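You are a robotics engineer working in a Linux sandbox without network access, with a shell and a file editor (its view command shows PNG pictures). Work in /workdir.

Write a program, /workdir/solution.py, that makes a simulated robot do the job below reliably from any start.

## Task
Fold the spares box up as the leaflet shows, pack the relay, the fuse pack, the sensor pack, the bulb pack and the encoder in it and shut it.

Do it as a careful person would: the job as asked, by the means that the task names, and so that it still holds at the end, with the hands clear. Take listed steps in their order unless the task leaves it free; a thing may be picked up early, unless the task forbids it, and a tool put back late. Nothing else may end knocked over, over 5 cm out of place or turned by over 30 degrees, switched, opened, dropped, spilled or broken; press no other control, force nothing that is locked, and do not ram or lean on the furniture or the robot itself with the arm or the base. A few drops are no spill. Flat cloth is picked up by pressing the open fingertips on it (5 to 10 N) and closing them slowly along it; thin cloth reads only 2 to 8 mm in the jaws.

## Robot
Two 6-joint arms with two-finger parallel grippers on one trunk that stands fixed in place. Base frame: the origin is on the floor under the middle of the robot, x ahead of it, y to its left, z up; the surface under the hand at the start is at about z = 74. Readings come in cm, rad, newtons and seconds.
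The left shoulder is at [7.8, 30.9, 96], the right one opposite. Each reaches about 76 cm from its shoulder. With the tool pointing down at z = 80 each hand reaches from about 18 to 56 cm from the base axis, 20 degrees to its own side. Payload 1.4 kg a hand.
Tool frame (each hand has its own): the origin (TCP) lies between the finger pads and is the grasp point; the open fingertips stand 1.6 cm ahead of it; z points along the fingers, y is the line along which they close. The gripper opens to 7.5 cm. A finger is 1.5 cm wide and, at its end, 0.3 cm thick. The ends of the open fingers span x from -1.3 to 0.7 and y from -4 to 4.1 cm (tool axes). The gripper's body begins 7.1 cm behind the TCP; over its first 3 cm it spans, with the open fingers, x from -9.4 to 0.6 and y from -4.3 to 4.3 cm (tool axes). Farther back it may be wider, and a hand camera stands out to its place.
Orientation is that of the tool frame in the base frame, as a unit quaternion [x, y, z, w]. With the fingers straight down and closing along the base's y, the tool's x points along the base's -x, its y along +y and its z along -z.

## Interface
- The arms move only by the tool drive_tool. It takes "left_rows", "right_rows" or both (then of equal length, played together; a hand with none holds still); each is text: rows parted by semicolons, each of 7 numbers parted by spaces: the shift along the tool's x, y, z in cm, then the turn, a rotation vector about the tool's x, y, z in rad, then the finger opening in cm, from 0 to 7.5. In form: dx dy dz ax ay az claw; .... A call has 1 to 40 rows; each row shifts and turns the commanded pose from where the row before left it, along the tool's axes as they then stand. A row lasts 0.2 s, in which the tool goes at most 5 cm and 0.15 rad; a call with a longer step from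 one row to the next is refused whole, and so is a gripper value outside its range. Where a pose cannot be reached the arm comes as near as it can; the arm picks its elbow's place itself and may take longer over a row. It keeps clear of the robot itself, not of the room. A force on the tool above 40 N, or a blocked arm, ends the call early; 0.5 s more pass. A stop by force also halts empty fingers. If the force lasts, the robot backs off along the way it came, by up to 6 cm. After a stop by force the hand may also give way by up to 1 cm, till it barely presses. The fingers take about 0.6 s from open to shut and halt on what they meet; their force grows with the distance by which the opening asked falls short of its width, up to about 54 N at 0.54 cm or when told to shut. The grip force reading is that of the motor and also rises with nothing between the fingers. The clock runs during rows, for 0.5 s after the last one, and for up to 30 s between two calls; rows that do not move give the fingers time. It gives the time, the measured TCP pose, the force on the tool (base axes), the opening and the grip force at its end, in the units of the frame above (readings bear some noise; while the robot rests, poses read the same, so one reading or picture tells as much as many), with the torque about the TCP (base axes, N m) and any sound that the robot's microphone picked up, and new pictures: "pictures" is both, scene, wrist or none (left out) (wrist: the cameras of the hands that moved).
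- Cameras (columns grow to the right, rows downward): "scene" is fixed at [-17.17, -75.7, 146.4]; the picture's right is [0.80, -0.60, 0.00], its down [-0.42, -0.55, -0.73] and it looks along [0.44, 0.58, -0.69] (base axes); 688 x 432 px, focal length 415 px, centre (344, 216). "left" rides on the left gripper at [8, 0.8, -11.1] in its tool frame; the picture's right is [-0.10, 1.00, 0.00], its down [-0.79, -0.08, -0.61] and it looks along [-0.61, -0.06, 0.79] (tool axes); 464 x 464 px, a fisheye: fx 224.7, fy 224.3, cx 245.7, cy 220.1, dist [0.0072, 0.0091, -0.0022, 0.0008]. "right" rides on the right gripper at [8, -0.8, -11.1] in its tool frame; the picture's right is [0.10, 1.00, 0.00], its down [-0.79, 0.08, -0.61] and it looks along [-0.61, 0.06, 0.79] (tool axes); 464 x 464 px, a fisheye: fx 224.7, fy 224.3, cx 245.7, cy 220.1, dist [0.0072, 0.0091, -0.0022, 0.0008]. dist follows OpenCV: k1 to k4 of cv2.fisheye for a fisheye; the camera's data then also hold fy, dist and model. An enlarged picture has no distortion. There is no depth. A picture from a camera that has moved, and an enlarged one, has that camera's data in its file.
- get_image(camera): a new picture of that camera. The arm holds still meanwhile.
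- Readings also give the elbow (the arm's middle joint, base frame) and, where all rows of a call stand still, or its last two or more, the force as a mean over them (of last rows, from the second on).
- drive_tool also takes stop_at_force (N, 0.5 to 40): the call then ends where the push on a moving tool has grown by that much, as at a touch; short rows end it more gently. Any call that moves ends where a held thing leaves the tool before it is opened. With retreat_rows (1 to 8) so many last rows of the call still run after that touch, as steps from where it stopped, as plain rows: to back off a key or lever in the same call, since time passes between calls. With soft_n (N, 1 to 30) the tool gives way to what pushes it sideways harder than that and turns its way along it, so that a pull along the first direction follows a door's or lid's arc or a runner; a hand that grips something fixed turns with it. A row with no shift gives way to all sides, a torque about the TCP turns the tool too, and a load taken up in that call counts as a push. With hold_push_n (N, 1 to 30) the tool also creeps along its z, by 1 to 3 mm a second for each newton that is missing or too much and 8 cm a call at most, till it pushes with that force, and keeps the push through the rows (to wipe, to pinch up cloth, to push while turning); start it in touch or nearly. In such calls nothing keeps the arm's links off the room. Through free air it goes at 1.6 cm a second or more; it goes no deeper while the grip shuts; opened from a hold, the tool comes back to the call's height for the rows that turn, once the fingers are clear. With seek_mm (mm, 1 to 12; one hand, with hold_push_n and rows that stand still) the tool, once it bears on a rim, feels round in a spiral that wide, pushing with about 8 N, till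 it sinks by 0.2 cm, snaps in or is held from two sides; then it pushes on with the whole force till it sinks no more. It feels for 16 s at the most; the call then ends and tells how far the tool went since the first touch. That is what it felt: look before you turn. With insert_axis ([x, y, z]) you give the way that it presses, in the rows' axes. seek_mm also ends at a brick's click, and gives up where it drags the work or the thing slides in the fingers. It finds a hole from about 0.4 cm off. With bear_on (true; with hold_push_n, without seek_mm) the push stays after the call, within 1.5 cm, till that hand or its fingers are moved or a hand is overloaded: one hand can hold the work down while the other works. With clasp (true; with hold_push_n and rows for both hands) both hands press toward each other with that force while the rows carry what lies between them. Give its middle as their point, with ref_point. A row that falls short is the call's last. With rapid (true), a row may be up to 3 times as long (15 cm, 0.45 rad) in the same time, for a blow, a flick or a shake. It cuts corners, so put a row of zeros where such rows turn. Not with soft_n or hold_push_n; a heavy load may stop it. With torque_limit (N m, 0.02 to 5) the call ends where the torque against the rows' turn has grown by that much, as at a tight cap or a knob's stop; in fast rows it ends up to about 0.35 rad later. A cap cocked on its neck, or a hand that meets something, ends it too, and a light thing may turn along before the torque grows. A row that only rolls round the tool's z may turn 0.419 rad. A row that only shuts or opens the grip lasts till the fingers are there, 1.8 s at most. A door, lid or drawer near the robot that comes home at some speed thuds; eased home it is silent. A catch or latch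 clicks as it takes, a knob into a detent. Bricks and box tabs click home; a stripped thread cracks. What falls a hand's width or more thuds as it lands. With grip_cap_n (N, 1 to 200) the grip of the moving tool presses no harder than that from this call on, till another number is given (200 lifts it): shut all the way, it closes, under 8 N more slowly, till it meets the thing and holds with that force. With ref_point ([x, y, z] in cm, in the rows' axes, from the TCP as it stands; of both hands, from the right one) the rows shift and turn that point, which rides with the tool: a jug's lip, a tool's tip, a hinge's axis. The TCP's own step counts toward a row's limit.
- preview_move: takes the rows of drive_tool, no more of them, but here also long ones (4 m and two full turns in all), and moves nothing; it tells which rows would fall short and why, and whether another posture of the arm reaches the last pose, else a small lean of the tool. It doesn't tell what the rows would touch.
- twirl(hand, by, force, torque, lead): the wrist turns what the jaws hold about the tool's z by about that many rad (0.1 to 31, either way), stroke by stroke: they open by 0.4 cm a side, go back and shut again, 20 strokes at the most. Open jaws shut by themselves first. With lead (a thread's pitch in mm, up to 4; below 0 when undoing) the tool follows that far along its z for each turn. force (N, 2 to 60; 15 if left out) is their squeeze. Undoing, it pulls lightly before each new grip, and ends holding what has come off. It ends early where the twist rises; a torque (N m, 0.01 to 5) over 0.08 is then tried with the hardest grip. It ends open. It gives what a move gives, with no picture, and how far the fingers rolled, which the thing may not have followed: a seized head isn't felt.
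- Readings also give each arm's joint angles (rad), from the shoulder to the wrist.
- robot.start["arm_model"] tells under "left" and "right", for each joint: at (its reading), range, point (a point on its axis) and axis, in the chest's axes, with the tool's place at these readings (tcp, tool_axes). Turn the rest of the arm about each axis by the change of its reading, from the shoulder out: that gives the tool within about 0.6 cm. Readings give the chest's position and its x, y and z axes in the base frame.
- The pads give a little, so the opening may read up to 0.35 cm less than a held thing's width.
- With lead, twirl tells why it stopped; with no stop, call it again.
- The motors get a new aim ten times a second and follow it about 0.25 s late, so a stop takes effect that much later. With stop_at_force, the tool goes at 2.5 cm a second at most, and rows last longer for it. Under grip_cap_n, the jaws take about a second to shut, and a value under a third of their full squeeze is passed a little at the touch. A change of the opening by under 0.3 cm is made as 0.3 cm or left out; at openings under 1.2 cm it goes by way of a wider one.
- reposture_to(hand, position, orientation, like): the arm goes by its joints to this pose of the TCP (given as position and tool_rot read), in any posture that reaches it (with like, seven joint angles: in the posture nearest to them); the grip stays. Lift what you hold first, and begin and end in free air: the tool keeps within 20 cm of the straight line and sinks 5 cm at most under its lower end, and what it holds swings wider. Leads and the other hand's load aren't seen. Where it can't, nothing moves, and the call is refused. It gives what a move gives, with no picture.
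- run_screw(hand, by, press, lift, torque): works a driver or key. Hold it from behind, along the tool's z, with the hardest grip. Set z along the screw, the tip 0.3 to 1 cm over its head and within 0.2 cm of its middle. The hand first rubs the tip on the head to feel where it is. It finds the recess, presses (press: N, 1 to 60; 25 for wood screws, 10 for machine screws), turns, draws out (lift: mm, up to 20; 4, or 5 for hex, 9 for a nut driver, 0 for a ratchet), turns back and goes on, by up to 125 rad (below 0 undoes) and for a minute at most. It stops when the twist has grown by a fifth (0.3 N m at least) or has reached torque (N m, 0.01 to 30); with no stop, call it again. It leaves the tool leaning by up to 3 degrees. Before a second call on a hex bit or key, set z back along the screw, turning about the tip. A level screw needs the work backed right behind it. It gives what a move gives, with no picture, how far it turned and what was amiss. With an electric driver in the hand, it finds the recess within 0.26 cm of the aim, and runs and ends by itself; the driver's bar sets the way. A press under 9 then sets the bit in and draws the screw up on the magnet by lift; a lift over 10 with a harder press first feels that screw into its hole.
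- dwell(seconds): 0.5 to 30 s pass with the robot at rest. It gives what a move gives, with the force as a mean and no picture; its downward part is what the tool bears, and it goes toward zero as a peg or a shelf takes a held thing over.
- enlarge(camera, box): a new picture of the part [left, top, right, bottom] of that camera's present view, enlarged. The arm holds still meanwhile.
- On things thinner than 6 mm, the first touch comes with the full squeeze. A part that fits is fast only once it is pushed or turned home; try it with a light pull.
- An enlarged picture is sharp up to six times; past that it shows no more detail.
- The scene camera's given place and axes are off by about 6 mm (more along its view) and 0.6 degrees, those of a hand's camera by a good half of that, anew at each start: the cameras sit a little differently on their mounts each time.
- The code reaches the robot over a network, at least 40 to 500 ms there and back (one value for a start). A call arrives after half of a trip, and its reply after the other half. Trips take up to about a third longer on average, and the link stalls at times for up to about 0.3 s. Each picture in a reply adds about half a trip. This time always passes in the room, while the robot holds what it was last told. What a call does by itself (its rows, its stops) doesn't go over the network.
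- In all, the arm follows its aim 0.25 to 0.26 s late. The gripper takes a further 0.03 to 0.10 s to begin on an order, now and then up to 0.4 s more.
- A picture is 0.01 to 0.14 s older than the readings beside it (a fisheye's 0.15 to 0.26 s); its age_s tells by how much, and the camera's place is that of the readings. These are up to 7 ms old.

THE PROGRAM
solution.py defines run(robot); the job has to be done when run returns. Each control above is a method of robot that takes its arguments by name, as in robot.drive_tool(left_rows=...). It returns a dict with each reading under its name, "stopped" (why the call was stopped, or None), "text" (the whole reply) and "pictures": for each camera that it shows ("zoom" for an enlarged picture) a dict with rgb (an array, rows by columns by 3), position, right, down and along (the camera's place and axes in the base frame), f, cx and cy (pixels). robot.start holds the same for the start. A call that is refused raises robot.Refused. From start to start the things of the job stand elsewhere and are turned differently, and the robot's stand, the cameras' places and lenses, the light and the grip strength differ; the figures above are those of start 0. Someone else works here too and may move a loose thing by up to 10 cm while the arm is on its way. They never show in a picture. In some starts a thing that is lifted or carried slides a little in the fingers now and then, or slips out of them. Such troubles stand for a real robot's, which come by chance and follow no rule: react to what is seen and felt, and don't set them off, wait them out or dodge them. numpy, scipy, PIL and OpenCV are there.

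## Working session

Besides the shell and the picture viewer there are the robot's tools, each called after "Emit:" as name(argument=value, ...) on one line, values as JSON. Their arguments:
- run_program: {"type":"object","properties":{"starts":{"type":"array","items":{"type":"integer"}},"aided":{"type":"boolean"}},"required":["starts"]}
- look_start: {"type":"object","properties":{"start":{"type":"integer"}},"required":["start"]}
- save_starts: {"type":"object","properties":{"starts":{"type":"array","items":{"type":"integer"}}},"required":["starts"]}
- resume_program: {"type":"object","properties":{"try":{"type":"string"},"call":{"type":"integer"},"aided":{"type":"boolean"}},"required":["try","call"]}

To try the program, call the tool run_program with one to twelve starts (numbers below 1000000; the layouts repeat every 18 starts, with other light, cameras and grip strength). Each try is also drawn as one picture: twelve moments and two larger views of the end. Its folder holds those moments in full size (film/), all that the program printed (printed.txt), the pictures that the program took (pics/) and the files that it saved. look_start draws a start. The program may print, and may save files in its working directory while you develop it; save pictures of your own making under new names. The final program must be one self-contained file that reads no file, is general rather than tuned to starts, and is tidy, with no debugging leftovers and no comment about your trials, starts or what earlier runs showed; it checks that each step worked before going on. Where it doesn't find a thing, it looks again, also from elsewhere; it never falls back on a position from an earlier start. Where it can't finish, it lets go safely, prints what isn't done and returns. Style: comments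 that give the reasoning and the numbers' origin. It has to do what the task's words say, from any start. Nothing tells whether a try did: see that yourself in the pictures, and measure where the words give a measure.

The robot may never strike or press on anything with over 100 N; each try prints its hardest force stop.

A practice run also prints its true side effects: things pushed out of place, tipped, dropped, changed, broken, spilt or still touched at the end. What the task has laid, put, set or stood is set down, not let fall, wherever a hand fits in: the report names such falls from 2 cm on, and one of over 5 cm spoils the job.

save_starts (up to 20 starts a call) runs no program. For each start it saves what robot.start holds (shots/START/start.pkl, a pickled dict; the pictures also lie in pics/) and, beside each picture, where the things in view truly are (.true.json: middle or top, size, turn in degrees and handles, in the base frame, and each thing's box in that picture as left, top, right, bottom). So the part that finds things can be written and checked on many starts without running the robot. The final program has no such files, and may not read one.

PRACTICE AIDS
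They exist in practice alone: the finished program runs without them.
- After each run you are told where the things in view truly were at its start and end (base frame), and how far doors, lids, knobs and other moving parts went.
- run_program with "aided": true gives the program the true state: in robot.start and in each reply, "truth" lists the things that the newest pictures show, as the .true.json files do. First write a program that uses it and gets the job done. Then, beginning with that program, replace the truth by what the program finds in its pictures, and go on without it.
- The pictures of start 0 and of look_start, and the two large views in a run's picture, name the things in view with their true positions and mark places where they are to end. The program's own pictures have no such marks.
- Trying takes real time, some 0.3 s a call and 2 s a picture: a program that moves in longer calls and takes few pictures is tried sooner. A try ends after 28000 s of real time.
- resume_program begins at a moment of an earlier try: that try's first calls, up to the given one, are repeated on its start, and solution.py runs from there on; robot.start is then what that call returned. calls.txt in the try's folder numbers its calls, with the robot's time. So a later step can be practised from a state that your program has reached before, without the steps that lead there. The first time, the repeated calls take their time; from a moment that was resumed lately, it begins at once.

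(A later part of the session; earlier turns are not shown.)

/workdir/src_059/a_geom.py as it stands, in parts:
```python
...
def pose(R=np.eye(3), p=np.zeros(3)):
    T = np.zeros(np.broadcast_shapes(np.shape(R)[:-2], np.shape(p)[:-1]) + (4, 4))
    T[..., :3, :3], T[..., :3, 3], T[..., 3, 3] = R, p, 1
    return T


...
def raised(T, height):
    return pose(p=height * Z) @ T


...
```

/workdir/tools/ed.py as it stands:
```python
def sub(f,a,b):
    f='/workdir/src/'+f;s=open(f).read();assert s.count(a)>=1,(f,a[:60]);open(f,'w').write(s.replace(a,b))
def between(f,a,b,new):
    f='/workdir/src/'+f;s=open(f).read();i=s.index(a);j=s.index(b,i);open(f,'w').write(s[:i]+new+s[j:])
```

```bash
cd /workdir; cat /tmp/edit60.py; ls src; wc -l src/*
```

```text
import sys;sys.path.insert(0,'/workdir/tools')
from ed import *
import os;os.chdir('/workdir')
H,I,J='/workdir/src/h_ways.py','/workdir/src/i_plan.py','/workdir/src/j_job.py'
def rep(f,a,b):
    t=open(f).read();assert t.count(a)==1,(f,a,t.count(a));open(f,'w').write(t.replace(a,b))
rep(H,'''    """A grip on a front ear that draws it back to 0.3 cm beyond its place."""

    def __init__(self, name, hand, station, sign, lean):
        super().__init__("front", hand, station if "right" in name else -station, sign, lean)
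        self.poses = pose(p=-.3 * Y) @ self.poses
''','''    """A grip on an ear, higher up than any item reaches. It turns a back ear in, off the back wall; and a front ear out,
    so far that one that has stayed at 100 degrees then stays at 90, while one at 85 is not bent for good."""

    def __init__(self, box, name, hand, station, sign, lean):
        mirror, front = np.sign(OUTLINE[NAMES.index(name)].mean(0)), "front" in name
        super().__init__("front", hand, station * mirror[0], sign, lean, height=3)
        angles = np.array([box[name], box[name], 90, 69 if front else 100])
        swings = about(np.r_[mirror * (9.65, 7.82), 0], Z, mirror.prod() * (angles - 90))
        self.poses, self.openings = swings @ pose(p=0 * Y if front else 15.64 * Y) @ self.poses[[0, 1, 2, 2]], np.array([3.8, 3.8, 0, 0])
        self.name, self.ignores = name, [name] + FRONT * front
''')
rep(H,'np.interp(lid, [self.NEAR, self.LANDS + 3], [19, 14])','np.interp(lid, [self.NEAR, self.NEAR + 3, self.LANDS + 3], [19, 15, 14])')
rep(I,'''    def landing(self, item, way, goals, costs, boxed):
        """The number of the cheapest goal at which this grip can set the item down. In the box the fingers need room
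        only to let go; on the table, to take the item again."""
        parting, litter = Carry(item, *way.key[1:-1], spare=1 if boxed else 3), self.hands.litter(item)
        return next((k for k in np.argsort(costs)[:120]
                     if costs[k] < np.inf and self.gap(parting, goals[k], litter, self.hands.box) > (-.1 if boxed else 1)), None)

    def transfer(self, item, goals, effort=0, boxed=False):''','''    def landing(self, item, way, goals, costs, into=None):
        """The number of the cheapest goal at which this grip can set the item down. If it goes `into` a box, the fingers
        need room only to let go; on the table, to take the item again."""
        parting, litter = Carry(item, *way.key[1:-1], spare=1 if into else 3), self.hands.litter(item)
        return next((k for k in np.argsort(costs)[:120]
                     if costs[k] < np.inf and self.gap(parting, goals[k], litter, into or self.hands.box) > (-.1 if into else 1)), None)

    def transfer(self, item, goals, effort=0, into=None):''')
rep(I,'5 if boxed else 10','5 if into else 10')
rep(I,'goals, down[g], boxed)','goals, down[g], into)')
rep(I,'''        grips, (goals, effort) = self.carries(item), self.spots(item)
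''','''        grips, (goals, effort), box = self.carries(item), self.spots(item), self.hands.box
''')
rep(I,'slots, costs, True)','slots, costs, box)')
rep(I,'best[[k]], False)','best[[k]])')
rep(J,'''"right front ear", "left front ear"]
''','''"right front ear", "left front ear"]
# Spots to pin the box by: its base or a panel that still lies flat; and, once it is full, the top of its front wall.
FLOOR = [(x, y, CARD / 2) for x in (-4, 0, 4) for y in (-4, 0, 4)] + [(0, y, CARD / 2) for y in (-10.5, 10.5, 17)]
LEDGE = [(x, -7.82, 4.85) for x in (-2.5, 0, 2.5)]
''')
rep(J,'''        """Plans a step for two hands, brings them to their places, and holds the box down with one of them."""
        hands = self.hands
        way, holder = self.plan(ways, holders)
''','''        return self.engage(*self.plan(ways, holders))

    def engage(self, way, holder):
        """Brings the hands to their places for a step, and holds the box down with one of them if there is a holder."""
        hands = self.hands
''')
rep(J,'most, tries=4):','most, tries=4, ease=0):')
rep(J,'''by `most` N at most, for what the fingertip is off. Returns the
        angle that the tip has got to."""''','''by `most` N at most, for what the fingertip is off. A short
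        last stride, of `ease` poses, keeps it from overshooting. Returns the angle that the tip has got to."""''')
rep(J,'''            part = np.r_[goal + 3:min(reached + stride, last):3, max(goal, min(reached + stride, last))]
''','''            end = min(reached + stride, last - ease * (goal < last - ease))
            part = np.r_[goal + 3:end:3, max(goal, end)]
''')
rep(J,'''        # The box is pinned by its base, or by a panel that still lies flat.
        spots = [(x, y, CARD / 2) for x in (-4, 0, 4) for y in (-4, 0, 4)] + [(0, y, CARD / 2) for y in (-10.5, 10.5, 17)]
''','')
rep(J,'self.pins(spots, 18))','self.pins(FLOOR, 18))')
rep(J,'''            self.shove(way, 0, len(way.path) - 1, 12, 8)
            hands.wait(SETTING)
            hands.follow(h, base @ way.path[back]''','''            self.shove(way, 0, len(way.path) - 1, 12, 8, ease=4 * ("front" in way.name))
            hands.wait(SETTING)
            hands.follow(h, base @ way.path[back]''')
t=open(J).read();a=t.index('    def straighten');b=t.index('    def rock')
open(J,'w').write(t[:a]+'''    def straighten(self, name):
        """A crease's friction holds a side or a wing anywhere within some 7 degrees; a pinch takes it to the right end.
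        An ear has to go farther, and would drag the box along, so that is held if the other hand has room."""
        holders = [[]]
        if name in EARS:
            ways = combinations(Pinch, self.box, name=[name], station=[5, 6], **Astride.CHOICES)
            holders.insert(0, self.pins(FLOOR, 14) if "front" in name else self.pins(LEDGE, 10))
        else:
            ways = self.planner.grips([name]) if name in SIDES else combinations(Nudge, self.box, name=[name], station=[-2, 0, 2], **Astride.CHOICES)
        found = first_of(self.planner.choose(ways, some, self.box.base[None], litter=self.hands.litter()) for some in holders)
        if found:
            print("straighten", found.way.key, found.holder and found.holder.key)  # dbg
            try:
                way, holder = self.engage(found.way, found.holder)
                self.grasp(way)
                self.hands.follow(way.hand, self.box.base @ way.poses[-1], step=1.5, still=1)
                self.tell(way, "pinched")  # dbg
                for grip in (way, holder) if holder else (way,):
                    self.let_go(grip)
            finally:                       # one try is all that it is worth, as the next step may well work without it
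                self.hands.box = self.box.bent({name: 89 if name in EARS else min(self.box[name] + 4, 89)})

'''+t[b:])
rep(J,'if self.box[n] > 94]','if self.box[n] > 93]')
rep(J,'''            raise Failed("the inner wall does not go down")''','''            if levers[0] == Roll.FAR:      # the raised wall hides the ears, so for every third try both are taken to stand too far in
                hands.box = self.box.bent(dict.fromkeys(EARS[2:], 97))
            raise Failed("the inner wall does not go down")''')
rep(J,'len(presses) > 5), once, review, 8)','len(presses) > 5), once, review, 9)')
rep(J,'''    def slots(self, item):
        """The free ones of six places in the box, as poses in its frame. Items lie lengthwise from its front to its
        back, clear of where the lid's flap (y below -6.2) and its wings come down."""
        places = [(x, y, CARD / 2) for x in (-5, 0, 5) for y in (item.size[0] / 2 - 5.7, 6.9 - item.size[0] / 2)]''',
'''    def slots(self, item, rear=6.9):
        """The free ones of six places in the box, as poses in its frame. Items lie lengthwise from its front to y = `rear`,
        clear of the back ears (y over 7.6) and of where the lid's flap (y below -6.2) and its wings come down."""
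        places = [(x, y, CARD / 2) for x in (-5, 0, 5) for y in (item.size[0] / 2 - 5.7, rear - item.size[0] / 2)]''')
rep(J,'''        hands, planner, moving, lost = self.hands, self.planner, [], []

        def review():
            self.inspect()
''','''        hands, planner, moving, lost, missed = self.hands, self.planner, [], [], Counter()

        def review():
            missed[moving[-1]] += 1
            self.inspect()
''')
rep(J,'''            for item in sorted(hands.loose, key=lambda item: (lost.count(item), -item.size[0])):
                found = planner.transfer(item, self.box.base @ self.slots(item), boxed=True)
                if found:
                    moving[-1] = item
''','''            # A back ear that is brushed outward locks the back wall, so where they can, item and fingers keep 1 cm more from the ears.
            rooms = [(5.9, self.box.bent(dict.fromkeys(EARS[:2], 104))), (6.9, self.box)]
            for item in sorted(hands.loose, key=lambda item: (lost.count(item), -item.size[0])):
                found = first_of(planner.transfer(item, box.base @ self.slots(item, rear), into=box) for rear, box in rooms)
                if found:
                    moving[-1] = item
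                    if missed[item] > 2:       # its place may be the trouble, as right beside the robot's body
                        missed[item] = -1
                        return self.rake(item)
''')
rep(J,'not hands.loose, once, review, 10)','not hands.loose, once, review, 13)')
rep(J,'self.pins([(x, -7.82, 4.85) for x in (-2.5, 0, 2.5)], 10)','self.pins(LEDGE, 10)')
rep(J,'''    def tuck(self, way):
        """Once it bears on the front wall, the flap won't slide. So the inner finger pushes it in while it hangs free,
        and the outer one then lowers the lid; if that sinks past its landing, the flap is behind the wall."""
        hands, h, base = self.hands, way.hand, self.box.base
        for opening in (4, 3.6, 3.2):
            openings = np.linspace(OPEN, opening, 3)
            hands.follow(h, base @ [way.tuck(way.NEAR, claw) for claw in openings]''','''    def poise(self, way, lid):
        """Holds the lid at this angle with the inner finger before the flap. That leaves it under 1 cm, so it goes by pictures."""
        for _ in range(2):
            self.look(way.hand, {"lid": (40, 90)}, 1)
            if self.box["back,lid"] < 90 + way.NEAR - 12:
                raise Failed("the lid does not go down")
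            self.hands.settle(way.hand, self.box.base @ way.tuck(lid, OPEN), within=.2)

    def tuck(self, way):
        """Once it bears on the front wall, the flap won't slide. So the inner finger pushes it in while it hangs free,
        and the outer one then lowers the lid; if that sinks past its landing, the flap is behind the wall. A flap
        that stands far out butts on the pad and shoves the box instead; with the lid a little lower, it slides off."""
        hands, h = self.hands, way.hand
        for tried, (lid, opening) in enumerate([(way.NEAR, 4), (way.NEAR + 3, 3.6), (way.NEAR, 3.2)]):
            if tried:
                self.poise(way, lid)
            base, openings = self.box.base, np.linspace(OPEN, opening, 3)
            hands.follow(h, base @ [way.tuck(lid, claw) for claw in openings]''')
rep(J,'''            for _ in range(2):
                self.look(h, {"lid": (40, 90)}, 1)
                if self.box["back,lid"] < 90 + way.NEAR - 12:
                    raise Failed("the lid does not go down")
                hands.settle(h, self.box.base @ way.tuck(way.NEAR, OPEN), within=.2)
''','''            self.poise(way, way.NEAR)
''')
rep(J,'''        review, strays = lambda: self.inspect({"back": (10, 92), "lid": (0, 92)}, {"back": 90, "lid": 90}, (15, -6, 24)), []
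        tucked = lambda: self.box["back,lid"] > 90 + Shut.LANDS + 3
''','''        review = lambda: self.inspect({"back": (0, 92), "lid": (0, 92)}, {"back": 90, "lid": 90}, (15, -6, 24))
        tucked = lambda: self.box["back,lid"] > 90 + Shut.LANDS + 3
        # A back ear that has been brushed outward wedges on the back wall, at about 78 degrees, and locks it.
        self.inspect(dict.fromkeys(EARS[:2], (72, 98)))
        strays = [name for name in EARS[:2] if self.box[name] < 84]
''')
rep(J,'''                self.let_go(holder)
                hands.follow(holder.hand, self.box.base @ holder.poses[0] @ pose(p=-6 * Z), step=3)
''','''                # The flap's edge hangs right over the holder, so that backs out along its own length before it rises.
                away = raised(holder.poses[[1, 1, 1, 0]], np.array([0, 3, 3, 0])) @ pose(p=np.outer([0, 0, -6, -6], Z))
                hands.follow(holder.hand, self.box.base @ away, step=3)
''')
rep(J,'"flap": (72, 137)','"flap": (74, 140)')
a_geom.py
b_arm.py
c_box.py
d_see.py
e_room.py
f_hands.py
g_survey.py
h_ways.py
i_plan.py
j_job.py
k_main.py
   113 src/a_geom.py
   120 src/b_arm.py
   111 src/c_box.py
   241 src/d_see.py
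   133 src/e_room.py
   248 src/f_hands.py
    83 src/g_survey.py
   322 src/h_ways.py
   210 src/i_plan.py
   777 src/j_job.py
    14 src/k_main.py
  2372 total
```

```bash
cd /workdir; cp old/src_059b/*.py src/; python3 - <<'E'
t=open('/tmp/edit60.py').read()
t=t.replace('''"right front ear", "left front ear"]\n''','''"left front ear", "right front ear"]\n''')
t=t.replace("away = raised(holder.poses[[1, 1, 1, 0]], np.array([0, 3, 3, 0])) @ pose","away = pose(p=np.outer([0, 3, 3, 0], Z)) @ holder.poses[[1, 1, 1, 0]] @ pose")
open('/tmp/edit60.py','w').write(t)
E
python3 /tmp/edit60.py; cat src/a_geom.py | sed -n 1,113p; awk 'length>150{print FILENAME": "FNR": "length}' src/*.py
```

```text
import itertools
import re
from collections import Counter, namedtuple

import cv2
import numpy as np
from scipy import ndimage
from scipy.optimize import least_squares
from scipy.spatial import cKDTree
from scipy.spatial.distance import cdist
from scipy.spatial.transform import Rotation

# ---------------------------------------------------------------------------------------------------- geometry
# Lengths are in cm and angles in degrees, except joint angles (rad). Poses are 4 x 4 matrices, or stacks of them.
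X, Y, Z = np.eye(3)
TABLE = 74.0
HANDS = ("left", "right")
OTHER = {"left": "right", "right": "left"}


class Failed(Exception):
    """A step that can't be done, with what is amiss."""


def first_of(results):
    return next(filter(None, results), None)


def norm(v):
    return np.linalg.norm(v, axis=-1)


def unit(v):
    return np.asarray(v, float) / norm(v)[..., None]


def cos(deg):
    return np.cos(np.radians(deg))


def sin(deg):
    return np.sin(np.radians(deg))


def atan(y, x):
    return np.degrees(np.arctan2(y, x))


def turn(axis, deg):
    k = np.cross(np.eye(3), unit(axis)[..., None, :])
    deg = np.asarray(deg, float)[..., None, None]
    return np.eye(3) + sin(deg) * k + (1 - cos(deg)) * (k @ k)


def spin(rotvec):
    return Rotation.from_rotvec(rotvec).as_matrix()


def rotvec(R):
    return Rotation.from_matrix(R).as_rotvec()


def pose(R=np.eye(3), p=np.zeros(3)):
    T = np.zeros(np.broadcast_shapes(np.shape(R)[:-2], np.shape(p)[:-1]) + (4, 4))
    T[..., :3, :3], T[..., :3, 3], T[..., 3, 3] = R, p, 1
    return T


def rotate(R, v):
    return (R[..., :3, :3] @ np.asarray(v, float)[..., None])[..., 0]


def apply(T, p):
    return rotate(T, p) + T[..., :3, 3]


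def inv(T):
    R = np.swapaxes(T[..., :3, :3], -1, -2)
    return pose(R, -rotate(R, T[..., :3, 3]))


def placed(R, at, point):
    """The pose with rotation R that puts its own `point` at `at`."""
    return pose(R, np.asarray(at, float) - rotate(R, point))


def about(point, axis, deg):
    return placed(turn(axis, deg), point, point)


def blend(A, B, t):
    t = np.asarray(t, float)[..., None]
    return pose(A[:3, :3] @ spin(t * rotvec(A[:3, :3].T @ B[:3, :3])), A[:3, 3] + t * (B[:3, 3] - A[:3, 3]))


def frame(z, x):
    """The rotation with this z axis whose x axis is as near to `x` as can be."""
    z = unit(z)
    x = unit(x - z * (x * z).sum(-1, keepdims=True))
    return np.stack([x, np.cross(z, x), z + 0 * x], -1)


def raised(T, height):
    return pose(p=height * Z) @ T


def heading(T):
    return atan(T[..., 1, 0], T[..., 0, 0])


def wrapped(deg):
    return (deg + 180) % 360 - 180

src/j_job.py: 269: 232
```

```bash
cd /workdir; cat src/j_job.py | sed -n 1,420p
```

```text
# ---------------------------------------------------------------------------------------------------- the job
# A crease that has been bent to some angle springs back to 55 % of what that angle exceeds 14 degrees by, or to 64 %
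# if it was held there this long (s). So a wall has to go to about 150 degrees to stand upright by itself.
SETTING = 10
EARS = ["left back ear", "right back ear", "left front ear", "right front ear"]
# Spots to pin the box by: its base or a panel that still lies flat; and, once it is full, the top of its front wall.
FLOOR = [(x, y, CARD / 2) for x in (-4, 0, 4) for y in (-4, 0, 4)] + [(0, y, CARD / 2) for y in (-10.5, 10.5, 17)]
LEDGE = [(x, -7.82, 4.85) for x in (-2.5, 0, 2.5)]


class Job:
    def __init__(self, robot):
        self.hands = Hands(robot)
        self.planner = Planner(self.hands)
        self.packed = {}                   # the items in the box, by name, with their poses in its frame
        self.tried = (None,)               # the key of the way that was chosen last

    @property
    def box(self):
        return self.hands.box

    def until(self, done, step, review, tries=6):
        """Repeats a step till it is done. When it fails, the hands draw back, `review` looks how things stand, and the
        way that failed counts as dearer from then on."""
        while not done():
            try:
                step()
            except Failed as failure:
                tries -= 1
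                if not tries:
                    raise
                print("Trying again, since %s." % failure)
                self.planner.spurned.append(self.tried)
                self.hands.withdraw()
                review()

    # ------------------------------------------------------------------------------------------------ looking
    def look(self, h, ranges={}, slack=1.5, rival=None, sure=True):
        """Corrects the box's place, and the angles of the named creases within their ranges, from the hand's picture;
        or takes the angles of `rival`, if they fit better. Returns the view if the box's edges agree with the result
        and, if it has to be `sure`, with no other."""
        view = self.hands.picture(h)

        def fit(box, free, slack):
            box = search(view, box, slack, free)
            # Creases that were never touched are flat; the others, and the ears of a standing wall, may have given a little.
            touched = abs(box.angles) + np.isin(NAMES, EARS) * box.angles[PARENT] > 1
            fine, points, bad = refine(view, box, .1, np.where(np.isin(NAMES, ",".join(free).split(",")), 20, np.where(touched, 2, .01)))
            good = len(points[0]) if points else 0
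            # Brown print on a leaflet passes for card by its colour, so the edges count too, each like 20 pixels.
            return view.agreement(box, True) + 20 * (good - 3 * bad), good - bad, fine, free

        for slack, least in ((slack, 25), (10, 50)):       # somebody may have moved the box by 10 cm
            fits = [fit(self.box, ranges, slack)] + ([fit(self.box.bent(rival), {}, slack)] if rival else [])
            _, support, box, free = max(fits, key=lambda result: result[0])
            if support > least:
                if sure and not decided(view, box, free):
                    return None
                self.hands.box = box
                return view
        return None

    def inspect(self, ranges={}, rival=None, eye=(0, 2, 27)):
        """Looks at the box from a viewpoint near `eye`, and from others if that shows nothing for sure."""
        used, points = [], apply(self.box.base, [(x, y, 3) for x in (-11, 11) for y in (-11, 0, 14)])
        for names, ends in ranges.items():                 # the panels in question count most, wherever they may stand
            name = names.split(",")[-1]
            corners = np.insert(OUTLINE[NAMES.index(name)], 2, 0, 1)
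            points = np.vstack([points] + [self.box.bent(dict.fromkeys(names.split(","), a)).point(name, corners) for a in ends])
        for sure in (True, True, False, False):
            h = self.hands.vantage(points, apply(self.box.base, eye), used)
            view = h and self.look(h, ranges, 3, rival, sure)
            if view:
                return self.notice(view)
            used += [self.hands.arm[h].camera(self.hands.joints(h))[:3, 3]] if h else []
            if not sure:
                ranges = {**{n: (40, 93) for n in SIDES if 40 < self.box[n] and self.box["front"] < 80}, **ranges}
        raise Failed("the box can't be made out")

    def sight(self, views, item, reach=np.inf, least=1.3, anywhere=False):
        """Corrects the item's place if the views show it within `reach` of where it was. Only at first may it be among
        what the map takes for things that have to stay."""
        room, others = self.hands.room, [other.cloud() for other in self.hands.loose if other is not item]
        others += [apply(self.box.base, other.cloud()) for other in self.packed.values()]
        wanted = lambda p: (norm(p - item.T[:3, 3]) < reach and lookup(room.inland, p) > -1 and (anywhere or lookup(room.to_things, p) > 0)
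                            and all(norm((p - cloud.mean(0))[:2]) > 2.5 for cloud in others))
        T = find_item(views, item.name, self.box, others, wanted, least)
        if T is not None:                  # of the headings that look alike, the one nearest to the old one is kept
            change = wrapped(2 * (heading(T) - heading(item.T))) / 2 * (item.name != "encoder")
            item.T = pose(turn(Z, heading(item.T) + change), T[:3, 3])
        return T is not None

    def notice(self, view):
        """Keeps track of loose items that happen to be in plain sight, since somebody may move them."""
        for item in self.hands.loose:
            before = item.T
            if norm(before[:3, 3] - view.T[:3, 3]) < 45 and self.sight([view], item, 12, 1.45):
                hidden = np.isfinite(self.box.hit(view.T[:3, 3], unit(item.T[None, :3, 3] - view.T[:3, 3]))).any()
                if hidden or norm(item.T[:3, 3] - before[:3, 3]) < 2:
                    item.T = before

    def seek(self, item, anywhere=False):
        """Looks for an item from over its last place, and then all over the table. Returns the views."""
        hands, last, views = self.hands, item.T[:3, 3], []
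        places = GRID[10::36, 10::36].reshape(-1, 3)
        places = places[lookup(hands.room.inland, places) > 3]
        for place in [last, last, *places[np.argsort(norm(places - last))]]:
            h = hands.vantage(place + 7 * np.array([X, -X, Y, -Y]), place + 26 * Z, [view.T[:3, 3] for view in views])
            views += [hands.picture(h)] if h else []
            if h and self.sight(views[-1:], item, least=1.3 if anywhere or item.name == "encoder" else 1.1, anywhere=anywhere):
                return views
        # One that has fallen may stand on its edge and fit its outline poorly; then it is where most pictures put it.
        if not anywhere and self.sight(views, item, least=1.05):
            return views
        raise Failed("the %s is not in sight" % item.name)

    def take_stock(self):
        hands = self.hands
        views = survey(hands)
        for name in SIZES:
            item = Item(name, pose(p=apply(self.box.base, -20 * Y)))
            if not self.sight(views, item, anywhere=True):
                views += self.seek(item, anywhere=True)
            hands.loose.append(item)
        hands.room = Room(views, self.box, hands.loose)

    # ------------------------------------------------------------------------------------------------ getting there
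    def plan(self, ways, holders=list):
        """A way for the step and one to hold the box for it. If there is no good one as things lie, the box is first
        drawn to a better place, and items that are in the way are carried off."""
        hands, planner = self.hands, self.planner
        for draws in range(4):
            choices = ways(), holders()
            # The balls that wrap the hand are a little generous, so once the box has been moved a tight way will do.
            here = first_of(planner.choose(*choices, self.box.base[None], litter=hands.litter(), spare=spare) for spare in (.3, -.1)[:1 + draws])
            # A way with upright hands, well inside their reach, costs about 3, and so does such a holder.
            safe = here and planner.footing(self.box.base) > planner.FOOTING
            if draws == 3 or safe and here.cost < 4.5 + 3 * bool(here.holder):
                break
            # The box won't get to a new place exactly, so that has to leave more room; more still if it has missed one.
            stuck = np.vstack([NOTHING] + [item.cloud() for item in hands.loose if item.stuck])
            bases, effort, grip = planner.places(stuck)
            there = first_of(planner.choose(*choices, bases, effort, stuck, lambda place: not place or grip(place), spare)
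                             for spare in ((.7,) if here else (1.2, .7, .3, 0)[not draws:]))
            if not there or safe and here.cost < there.cost + 1:
                break
            goal, drawer = bases[there.place], grip(there.place) if there.place else None
            print("  plan: here %s there %.1f" % (here and round(here.cost, 1), there.cost), there.way.key)  # dbg
            self.clear([(w, goal) for w in (there.way, there.holder, drawer) if w] + [(drawer, self.box.base)] * bool(drawer),
                       planner.sweep(goal) if drawer else NOTHING)
            if drawer:
                self.draw(drawer, goal)
        if not here:
            raise Failed("the hands can't get to the box")
        self.tried = here.way.key
        print(here.way.key, here.holder and here.holder.key, "cost %.1f" % here.cost)  # dbg
        return here.way, here.holder

    def hover(self, way, base, claw=None, alone=False):
        """Takes the hand to the first pose of its way. Tells whether that was far."""
        hands, h = self.hands, way.hand
        goal, claw = hands.arm[h].solve(base @ way.poses[0]), way.openings[0] if claw is None else claw
        far = norm(goal - hands.joints(h))
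        if far > .05 or abs(claw - hands.claw[h]) > .1:
            hands.travel(h, goal, claw, alone, **{} if hands.carrier else {"grip_cap_n": 200})
        return far > .45

    def approach(self, way, second=None):
        """Brings the hand over its work, and the other hand over the `second` way's, and makes sure by a look that
        the box is still where these ways fit."""
        hands, ways = self.hands, [way, second] if second else [way]
        for again in (False, True):
            if not second:
                hands.park(OTHER[way.hand])
            far = [self.hover(w, self.box.base, alone=w is second) for w in ways]
            if again or not any(far):
                return
            before, view = self.box.base, self.look(way.hand) or second and self.look(second.hand)
            self.notice(view) if view else self.inspect()
            if any(np.isinf(self.planner.costs([w], self.box.base[None], 0)) or self.planner.gap(w, self.box.base, hands.litter()) < -.8
                   for w in ways):
                raise Failed("the box or an item has been moved")
            if view and norm(self.box.base[:3, 3] - before[:3, 3]) < 1.5:
                return

    def bear(self, h, T, point, force, aside=np.zeros(3)):
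        """Sets the hand down on the card before it pushes: the aim for a push lies well to one side of the spot.
        Returns the force that it bears with."""
        # The force is reckoned from the motors, so friction and a fast ramp can take it to the robot's limit of 40 N.
        for share in (1, .8, .65):
            push = np.outer([0, 0, .3, 1], aside) - np.outer([2, 2, .6 * force, force], share * Z)
            if not self.hands.follow(h, [T] * 4, push=(push, point), step=1.2):
                return share * force
        raise Failed("the %s hand can't bear on the card" % h)

    def grasp(self, way):
        """Comes down astride a wall and shuts on it."""
        self.hands.settle(way.hand, self.box.base @ way.poses[1])
        self.hands.follow(way.hand, self.box.base @ blend(way.poses[1], way.poses[2], [.3, .6, 1, 1]), [3.5, 2, 0, 0], still=2)
        if not .1 < self.hands.opening(way.hand) < (1.5 if way.name == "front" else .7):
            raise Failed("the %s is not between the fingers" % way.name)

    def let_go(self, way):
        hands, base = self.hands, self.box.base
        if isinstance(way, Hold):
            hands.follow(way.hand, base @ way.poses[[2, 2, 2]], [0, 0, 1.5], step=2.5)
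        # On its way up, the arm stays a centimetre or two under its aim.
        hands.follow(way.hand, base @ [way.poses[1], raised(way.poses[0], 1)], way.openings[1::-1], step=3)

    def draw(self, way, goal):
        """Draws the box to `goal` by one of its walls, held 0.4 cm high so that the hand can't press it on the table."""
        hands, h, self.tried = self.hands, way.hand, way.key
        print("draw", way.key, goal[:2, 3], "%.0f" % heading(goal))  # dbg
        before = self.box.base
        self.approach(way)
        base = self.box.base
        if norm(base[:3, 3] - before[:3, 3]) > 2 or cdist(hands.litter()[:, :2], self.planner.sweep(goal)[len(FACE):, :2]).min(initial=9) < .3:
            raise Failed("the box or an item has been moved")
        self.grasp(way)
        if not hands.follow(h, raised(blend(base, goal, np.linspace(0, 1, 7)) @ way.poses[2], .4), step=1.5):
            hands.settle(h, goal @ way.poses[2])
        hands.box = Box(hands.pose(h) @ inv(way.poses[2]), self.box.angles).flat()
        self.let_go(way)
        self.look(h, slack=3) or self.inspect()

    def both(self, ways, holders):
        return self.engage(*self.plan(ways, holders))

    def engage(self, way, holder):
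        """Brings the hands to their places for a step, and holds the box down with one of them if there is a holder."""
        hands = self.hands
        if holder is None:
            self.approach(way)
            return way, holder
        self.approach(holder, way)
        if isinstance(holder, Hold):
            self.grasp(holder)
            holder.force = self.bear(holder.hand, self.box.base @ holder.poses[2], TIP, holder.force)
        else:
            # On the narrow top of the front wall, a push toward the lid keeps the fingers from sliding off outward.
            high = holder.stands[0, 2] > 1
            hands.settle(holder.hand, self.box.base @ raised(holder.poses[1], 1), within=.15 if high else .4)
            self.bear(holder.hand, self.box.base @ raised(holder.poses[1], -.2), holder.point, holder.force, 2.5 * high * self.box.base[:3, 1])
            print("     holder at", apply(inv(self.box.base) @ hands.pose(holder.hand), holder.point))  # dbg
        self.look(way.hand)
        return way, holder

    def shove(self, way, first, last, stride, most, tries=4, ease=0):
        """Pushes along the way's path against a crease. The arm yields by about 1 cm for every 2 N, so it goes by
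        strides, and after each the push is corrected, by `most` N at most, for what the fingertip is off. A short
        last stride, of `ease` poses, keeps it from overshooting. Returns the angle that the tip has got to."""
        hands, h, base = self.hands, way.hand, self.box.base
        tips = apply(base @ way.path, way.points)
        goal, reached, forward, aside = first, first, 0.0, np.zeros(3)
        for _ in range(3 * (last - first) // stride + tries):
            end = min(reached + stride, last - ease * (goal < last - ease))
            part = np.r_[goal + 3:end:3, max(goal, end)]
            goal, ahead = part[-1], rotate(base, way.ahead[part])
            push = rotate(base, way.pushes[part]) + forward * ahead + aside
            if hands.follow(h, base @ way.path[part], way.claws[part], (push, way.points[part]), step=1.5):
                raise Failed("the %s hand was stopped at the %s" % (h, way.name))
            tip = apply(hands.pose(h), way.points[goal])
            reached = max(reached, norm(tips[:goal + 1] - tip).argmin())
            lag, off = (tips[goal] - tip) @ ahead[-1], tips[reached] - tip
            off -= off @ ahead[-1] * ahead[-1]
            forward, aside = np.clip(forward + 1.2 * lag, -5, most), np.clip(aside + off, -4, 4)
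            print("    goal %.0f at %.0f lag %.1f off" % (way.angles[goal], way.angles[reached], lag), (tip - tips[goal]) @ base[:3, :3], "fw %.1f op %.1f g%.0f" % (forward, hands.opening(h), hands.now[h + "_gripper_force"]))  # dbg
            if goal == last and lag < .3:
                break
        return way.angles[reached]

    def get_under(self, way):
        """Gets a fingertip under a panel's raised edge."""
        h, base = way.hand, self.box.base
        self.hands.settle(h, base @ raised(way.poses[1], .7), within=.25)
        self.hands.follow(h, base @ way.poses[1], still=1)
        self.hands.follow(h, base @ way.path[0], way.claws[0], (rotate(base, way.pushes[0]), way.points[0]), step=1.5, still=1)
        if way.name == "front": self.tell(way, "under")  # dbg

    def push_up(self, way, first, last):
        """Pushes a wall up by the panel beyond it, along this part of the way's path."""
        base, rise = self.box.base, np.r_[first:last:3, last]
        if self.hands.follow(way.hand, base @ way.path[rise], way.claws[rise], (rotate(base, way.pushes[rise]), TIP), step=1.5):
            raise Failed("the %s hand was stopped at the %s wall" % (way.hand, way.name))
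        self.tell(way, "up")  # dbg

    # ------------------------------------------------------------------------------------------------ walls and ears
    def pin(self, way, force, tilt, opening, claw=None, on=-1, **options):
        """Tilts and closes the hand while its inner finger pins the card where it is. The push bears on the point
        `on`, from -1 at the inner finger to 1 at the outer one."""
        tilt, opening = np.broadcast_arrays(np.atleast_1d(tilt), opening)
        # With both tips down the push is shared; it passes to the inner one as the outer one rises.
        point = way.finger(opening, np.interp(tilt, [-2, 3], [-.6, -1]) + on + 1)
        return self.hands.follow(way.hand, self.box.base @ way.at(tilt, opening, -way.inset, -.4), opening if claw is None else claw,
                                 (-force * Z, point), step=1.2, **options)

    def lift(self, way, force):
        """A flap that lies too flat to get behind is taken up by friction: the outer pad presses on its edge with 12 N,
        and the hand tilts and closes so that the pad follows the edge's arc."""
        hands, length, angle = self.hands, way.length, way.angle
        touch = way.inset + length * cos(angle)
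        for force in force * np.array([.92, .8, .7]):      # the pad's first touch jolts the force toward the robot's limit
            if not (self.pin(way, force, way.level, touch + .1, still=1) or
                    self.pin(way, force, way.level, touch, touch - 1, still=3, grip_cap_n=12)):
                break
        self.tell(way, "edge %.2f" % touch)  # dbg
        inset = np.clip(hands.opening(way.hand) + .1 - length * cos(angle), way.inset - .6, way.inset + .6)
        a = np.arange(angle + 4, 80, 4)
        x, z, up = length * cos(a) + inset, length * sin(a) - CARD / 2, length * sin(angle) - CARD / 2
        opening = np.sqrt(x * x + z * z - up * up)
        tilt = atan(z, x) - atan(up, opening)
        return self.pin(way, force, tilt[tilt < way.tilt], opening[tilt < way.tilt], opening[tilt < way.tilt] - .9)

    def hook(self, way, force, last):
        """The outer finger closes on a raised flap till it stands, then climbs its back and bends it over to `last`."""
        a, level = np.linspace(80, last, 10), np.arange(OPEN, way.inset + .9, -.5)
        r = np.interp(a, [80, 130], [1, min(way.length - 1.3, (way.inset * sin(way.tilt) - .1) / sin(140 - way.tilt))])
        x, z = r * cos(a) + CARD * sin(a) + way.inset, r * sin(a) - CARD * cos(a) - CARD / 2
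        tilt, opening = np.minimum(np.r_[0 * level, atan(z, x)], way.tilt), np.r_[level, np.maximum(np.hypot(x, z), 1.3)]
        return self.pin(way, force, tilt, opening, on=np.interp(np.r_[0 * level, a], [135, 165], [-1, -.55]), grip_cap_n=15, still=1)

    def fold(self, goals, stations=(-5, -2.5, 0, 2.5, 5), tilts=(49, 42, 35, 28)):
        """Folds flaps up, pass by pass. `goals` has for each the angle that it is to stay at, and the one that it is
        bent to. A flap that falls short again and again is bent farther each time, and in the end may stay a little lower."""
        hands, short, least = self.hands, Counter(), {name: goal[0] for name, goal in goals.items()}
        creases = {name: "top,inner" if name == "top" else name for name in goals}
        todo = lambda: [n for n in goals if self.box[creases[n]] < least[n]]
        ranges = lambda name: {creases[name]: (0, 30 if name == "top" else 95)}
        review = lambda name: self.inspect(ranges(name), eye=(0, 20 * ("flap" in goals), 27))

        def once():
            way, _ = self.plan(lambda: [way for n in todo() for way in combinations(
                Fold, self.box, name=[n], station=[s * (.6 if "wing" in n else 1) for s in stations], tilt=tilts, **Astride.CHOICES)])
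            h, hooks, (enough, last) = way.hand, way.angle >= way.HOOKS, goals[way.name]
            self.approach(way)
            hands.settle(h, self.box.base @ way.at(-2, OPEN, -way.inset, 1), within=.15)
            force = self.bear(h, self.box.base @ way.at(way.level, OPEN, -way.inset, -.4), way.finger(OPEN, -.6), way.force)
            stopped = self.hook(way, force, last + 4 * min(short[way.name], 2)) if hooks else self.lift(way, force)
            if stopped:
                hands.play(h, hands.aim[h], OPEN, still=2)
            else:
                self.tell(way, "bent")  # dbg
                hands.wait(SETTING if hooks or way.name == "top" else 3)
            # The hand opens with a light hold on the card, and rises straight off it so as not to drag it along.
            along = rotate(inv(self.box.base @ way.frame), hands.pose(h)[:3, 2])
            tilt = atan(along[0], -along[2])
            if not stopped:
                self.pin(way, 10, tilt, np.linspace(hands.opening(h), OPEN, 4)[1:])
            away = way.at([tilt, tilt, tilt, tilt / 2], OPEN, -way.inset, [.15, 1.5, 3, 7])
            hands.follow(h, self.box.base @ [*away, way.poses[-1] if hooks else way.at(-2, OPEN, -way.inset, 7)], OPEN)
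            self.look(h, ranges(way.name), 3) or review(way.name)
            short[way.name] += enough - 14 < way.angle
            least[way.name] = enough - 2 * np.clip(short[way.name] - 1, 0, 3)
            if way.name not in todo():
                least[way.name] = enough - 6       # from now on only a knock counts, not the scatter of the pictures
            elif self.box[way.creases] < way.angle + 2:
                raise Failed("the %s does not stay up" % way.name)

        # Work on one flap may knock another down, so they are all looked at again at the end.
        for names in ([], goals if len(goals) > 1 else []):
            for name in names:
                review(name)
            self.until(lambda: not todo(), once, lambda: review(self.tried[1] if self.tried[0] == "Fold" else todo()[0]), 12)

    def pins(self, spots, force):
        return combinations(Press, self.hands.arm, self.box.base, force, spot=spots, **Press.CHOICES)

    def fold_ears(self):
        hands, todo = self.hands, lambda: [n for n in EARS if self.box[n] < 73]

        def once():
            way, holder = self.both(lambda: combinations(Poke, self.box, name=todo(), **Poke.CHOICES), lambda: self.pins(FLOOR, 18))
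            h, base, back = way.hand, self.box.base, np.flatnonzero(way.angles >= 63)[::-3]
            hands.settle(h, base @ way.path[0])
            self.shove(way, 0, len(way.path) - 1, 12, 8, ease=4 * ("front" in way.name))
            hands.wait(SETTING)
            hands.follow(h, base @ way.path[back], push=(rotate(base, way.pushes[back]) * np.linspace(.6, 0, len(back))[:, None], END), step=2)
            hands.follow(h, base @ way.poses[-1])
            self.let_go(holder)
            hands.box = self.box.bent({way.name: 82})
            self.inspect({way.name: (0, 95), NAMES[PARENT[NAMES.index(way.name)]]: (60, 93)})
            if way.name in todo():
                raise Failed("the %s does not stay in" % way.name)

        self.until(lambda: not todo(), once, lambda: self.inspect({n: (0, 95) for n in todo()}), 8)

    # ------------------------------------------------------------------------------------------------ the front
    def straighten(self, name):
        """A crease's friction holds a side or a wing anywhere within some 7 degrees; a pinch takes it to the right end.
        An ear has to go farther, and would drag the box along, so that is held if the other hand has room."""
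        holders = [[]]
        if name in EARS:
            ways = combinations(Pinch, self.box, name=[name], station=[5, 6], **Astride.CHOICES)
            holders.insert(0, self.pins(FLOOR, 14) if "front" in name else self.pins(LEDGE, 10))
        else:
            ways = self.planner.grips([name]) if name in SIDES else combinations(Nudge, self.box, name=[name], station=[-2, 0, 2], **Astride.CHOICES)
        found = first_of(self.planner.choose(ways, some, self.box.base[None], litter=self.hands.litter()) for some in holders)
        if found:
            print("straighten", found.way.key, found.holder and found.holder.key)  # dbg
            try:
                way, holder = self.engage(found.way, found.holder)
                self.grasp(way)
                self.hands.follow(way.hand, self.box.base @ way.poses[-1], step=1.5, still=1)
                self.tell(way, "pinched")  # dbg
                for grip in (way, holder) if holder else (way,):
                    self.let_go(grip)
            finally:                       # one try is all that it is worth, as the next step may well work without it
                self.hands.box = self.box.bent({name: 89 if name in EARS else min(self.box[name] + 4, 89)})

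    def rock(self, way):
        """The tabs meet the base 20 degrees early. Tilted outward, the inner pad draws the wall up and over. Upright
        again, so that it does not jam, a light grip then slides to the wall's foot and drags the tabs into their slots."""
        hands, h, base = self.hands, way.hand, self.box.base

        def squeeze(tilt, height, down, grip):
            hands.follow(h, base @ way.at(tilt, 0, -.34, height), 0, (3 * base[:3, 1] - down * Z, TIP), step=2, still=3, grip_cap_n=grip)
            self.tell(way, "squeeze %d %.1f %d %d" % (tilt, height, down, grip))  # dbg
            if hands.opening(h) < .3:
```

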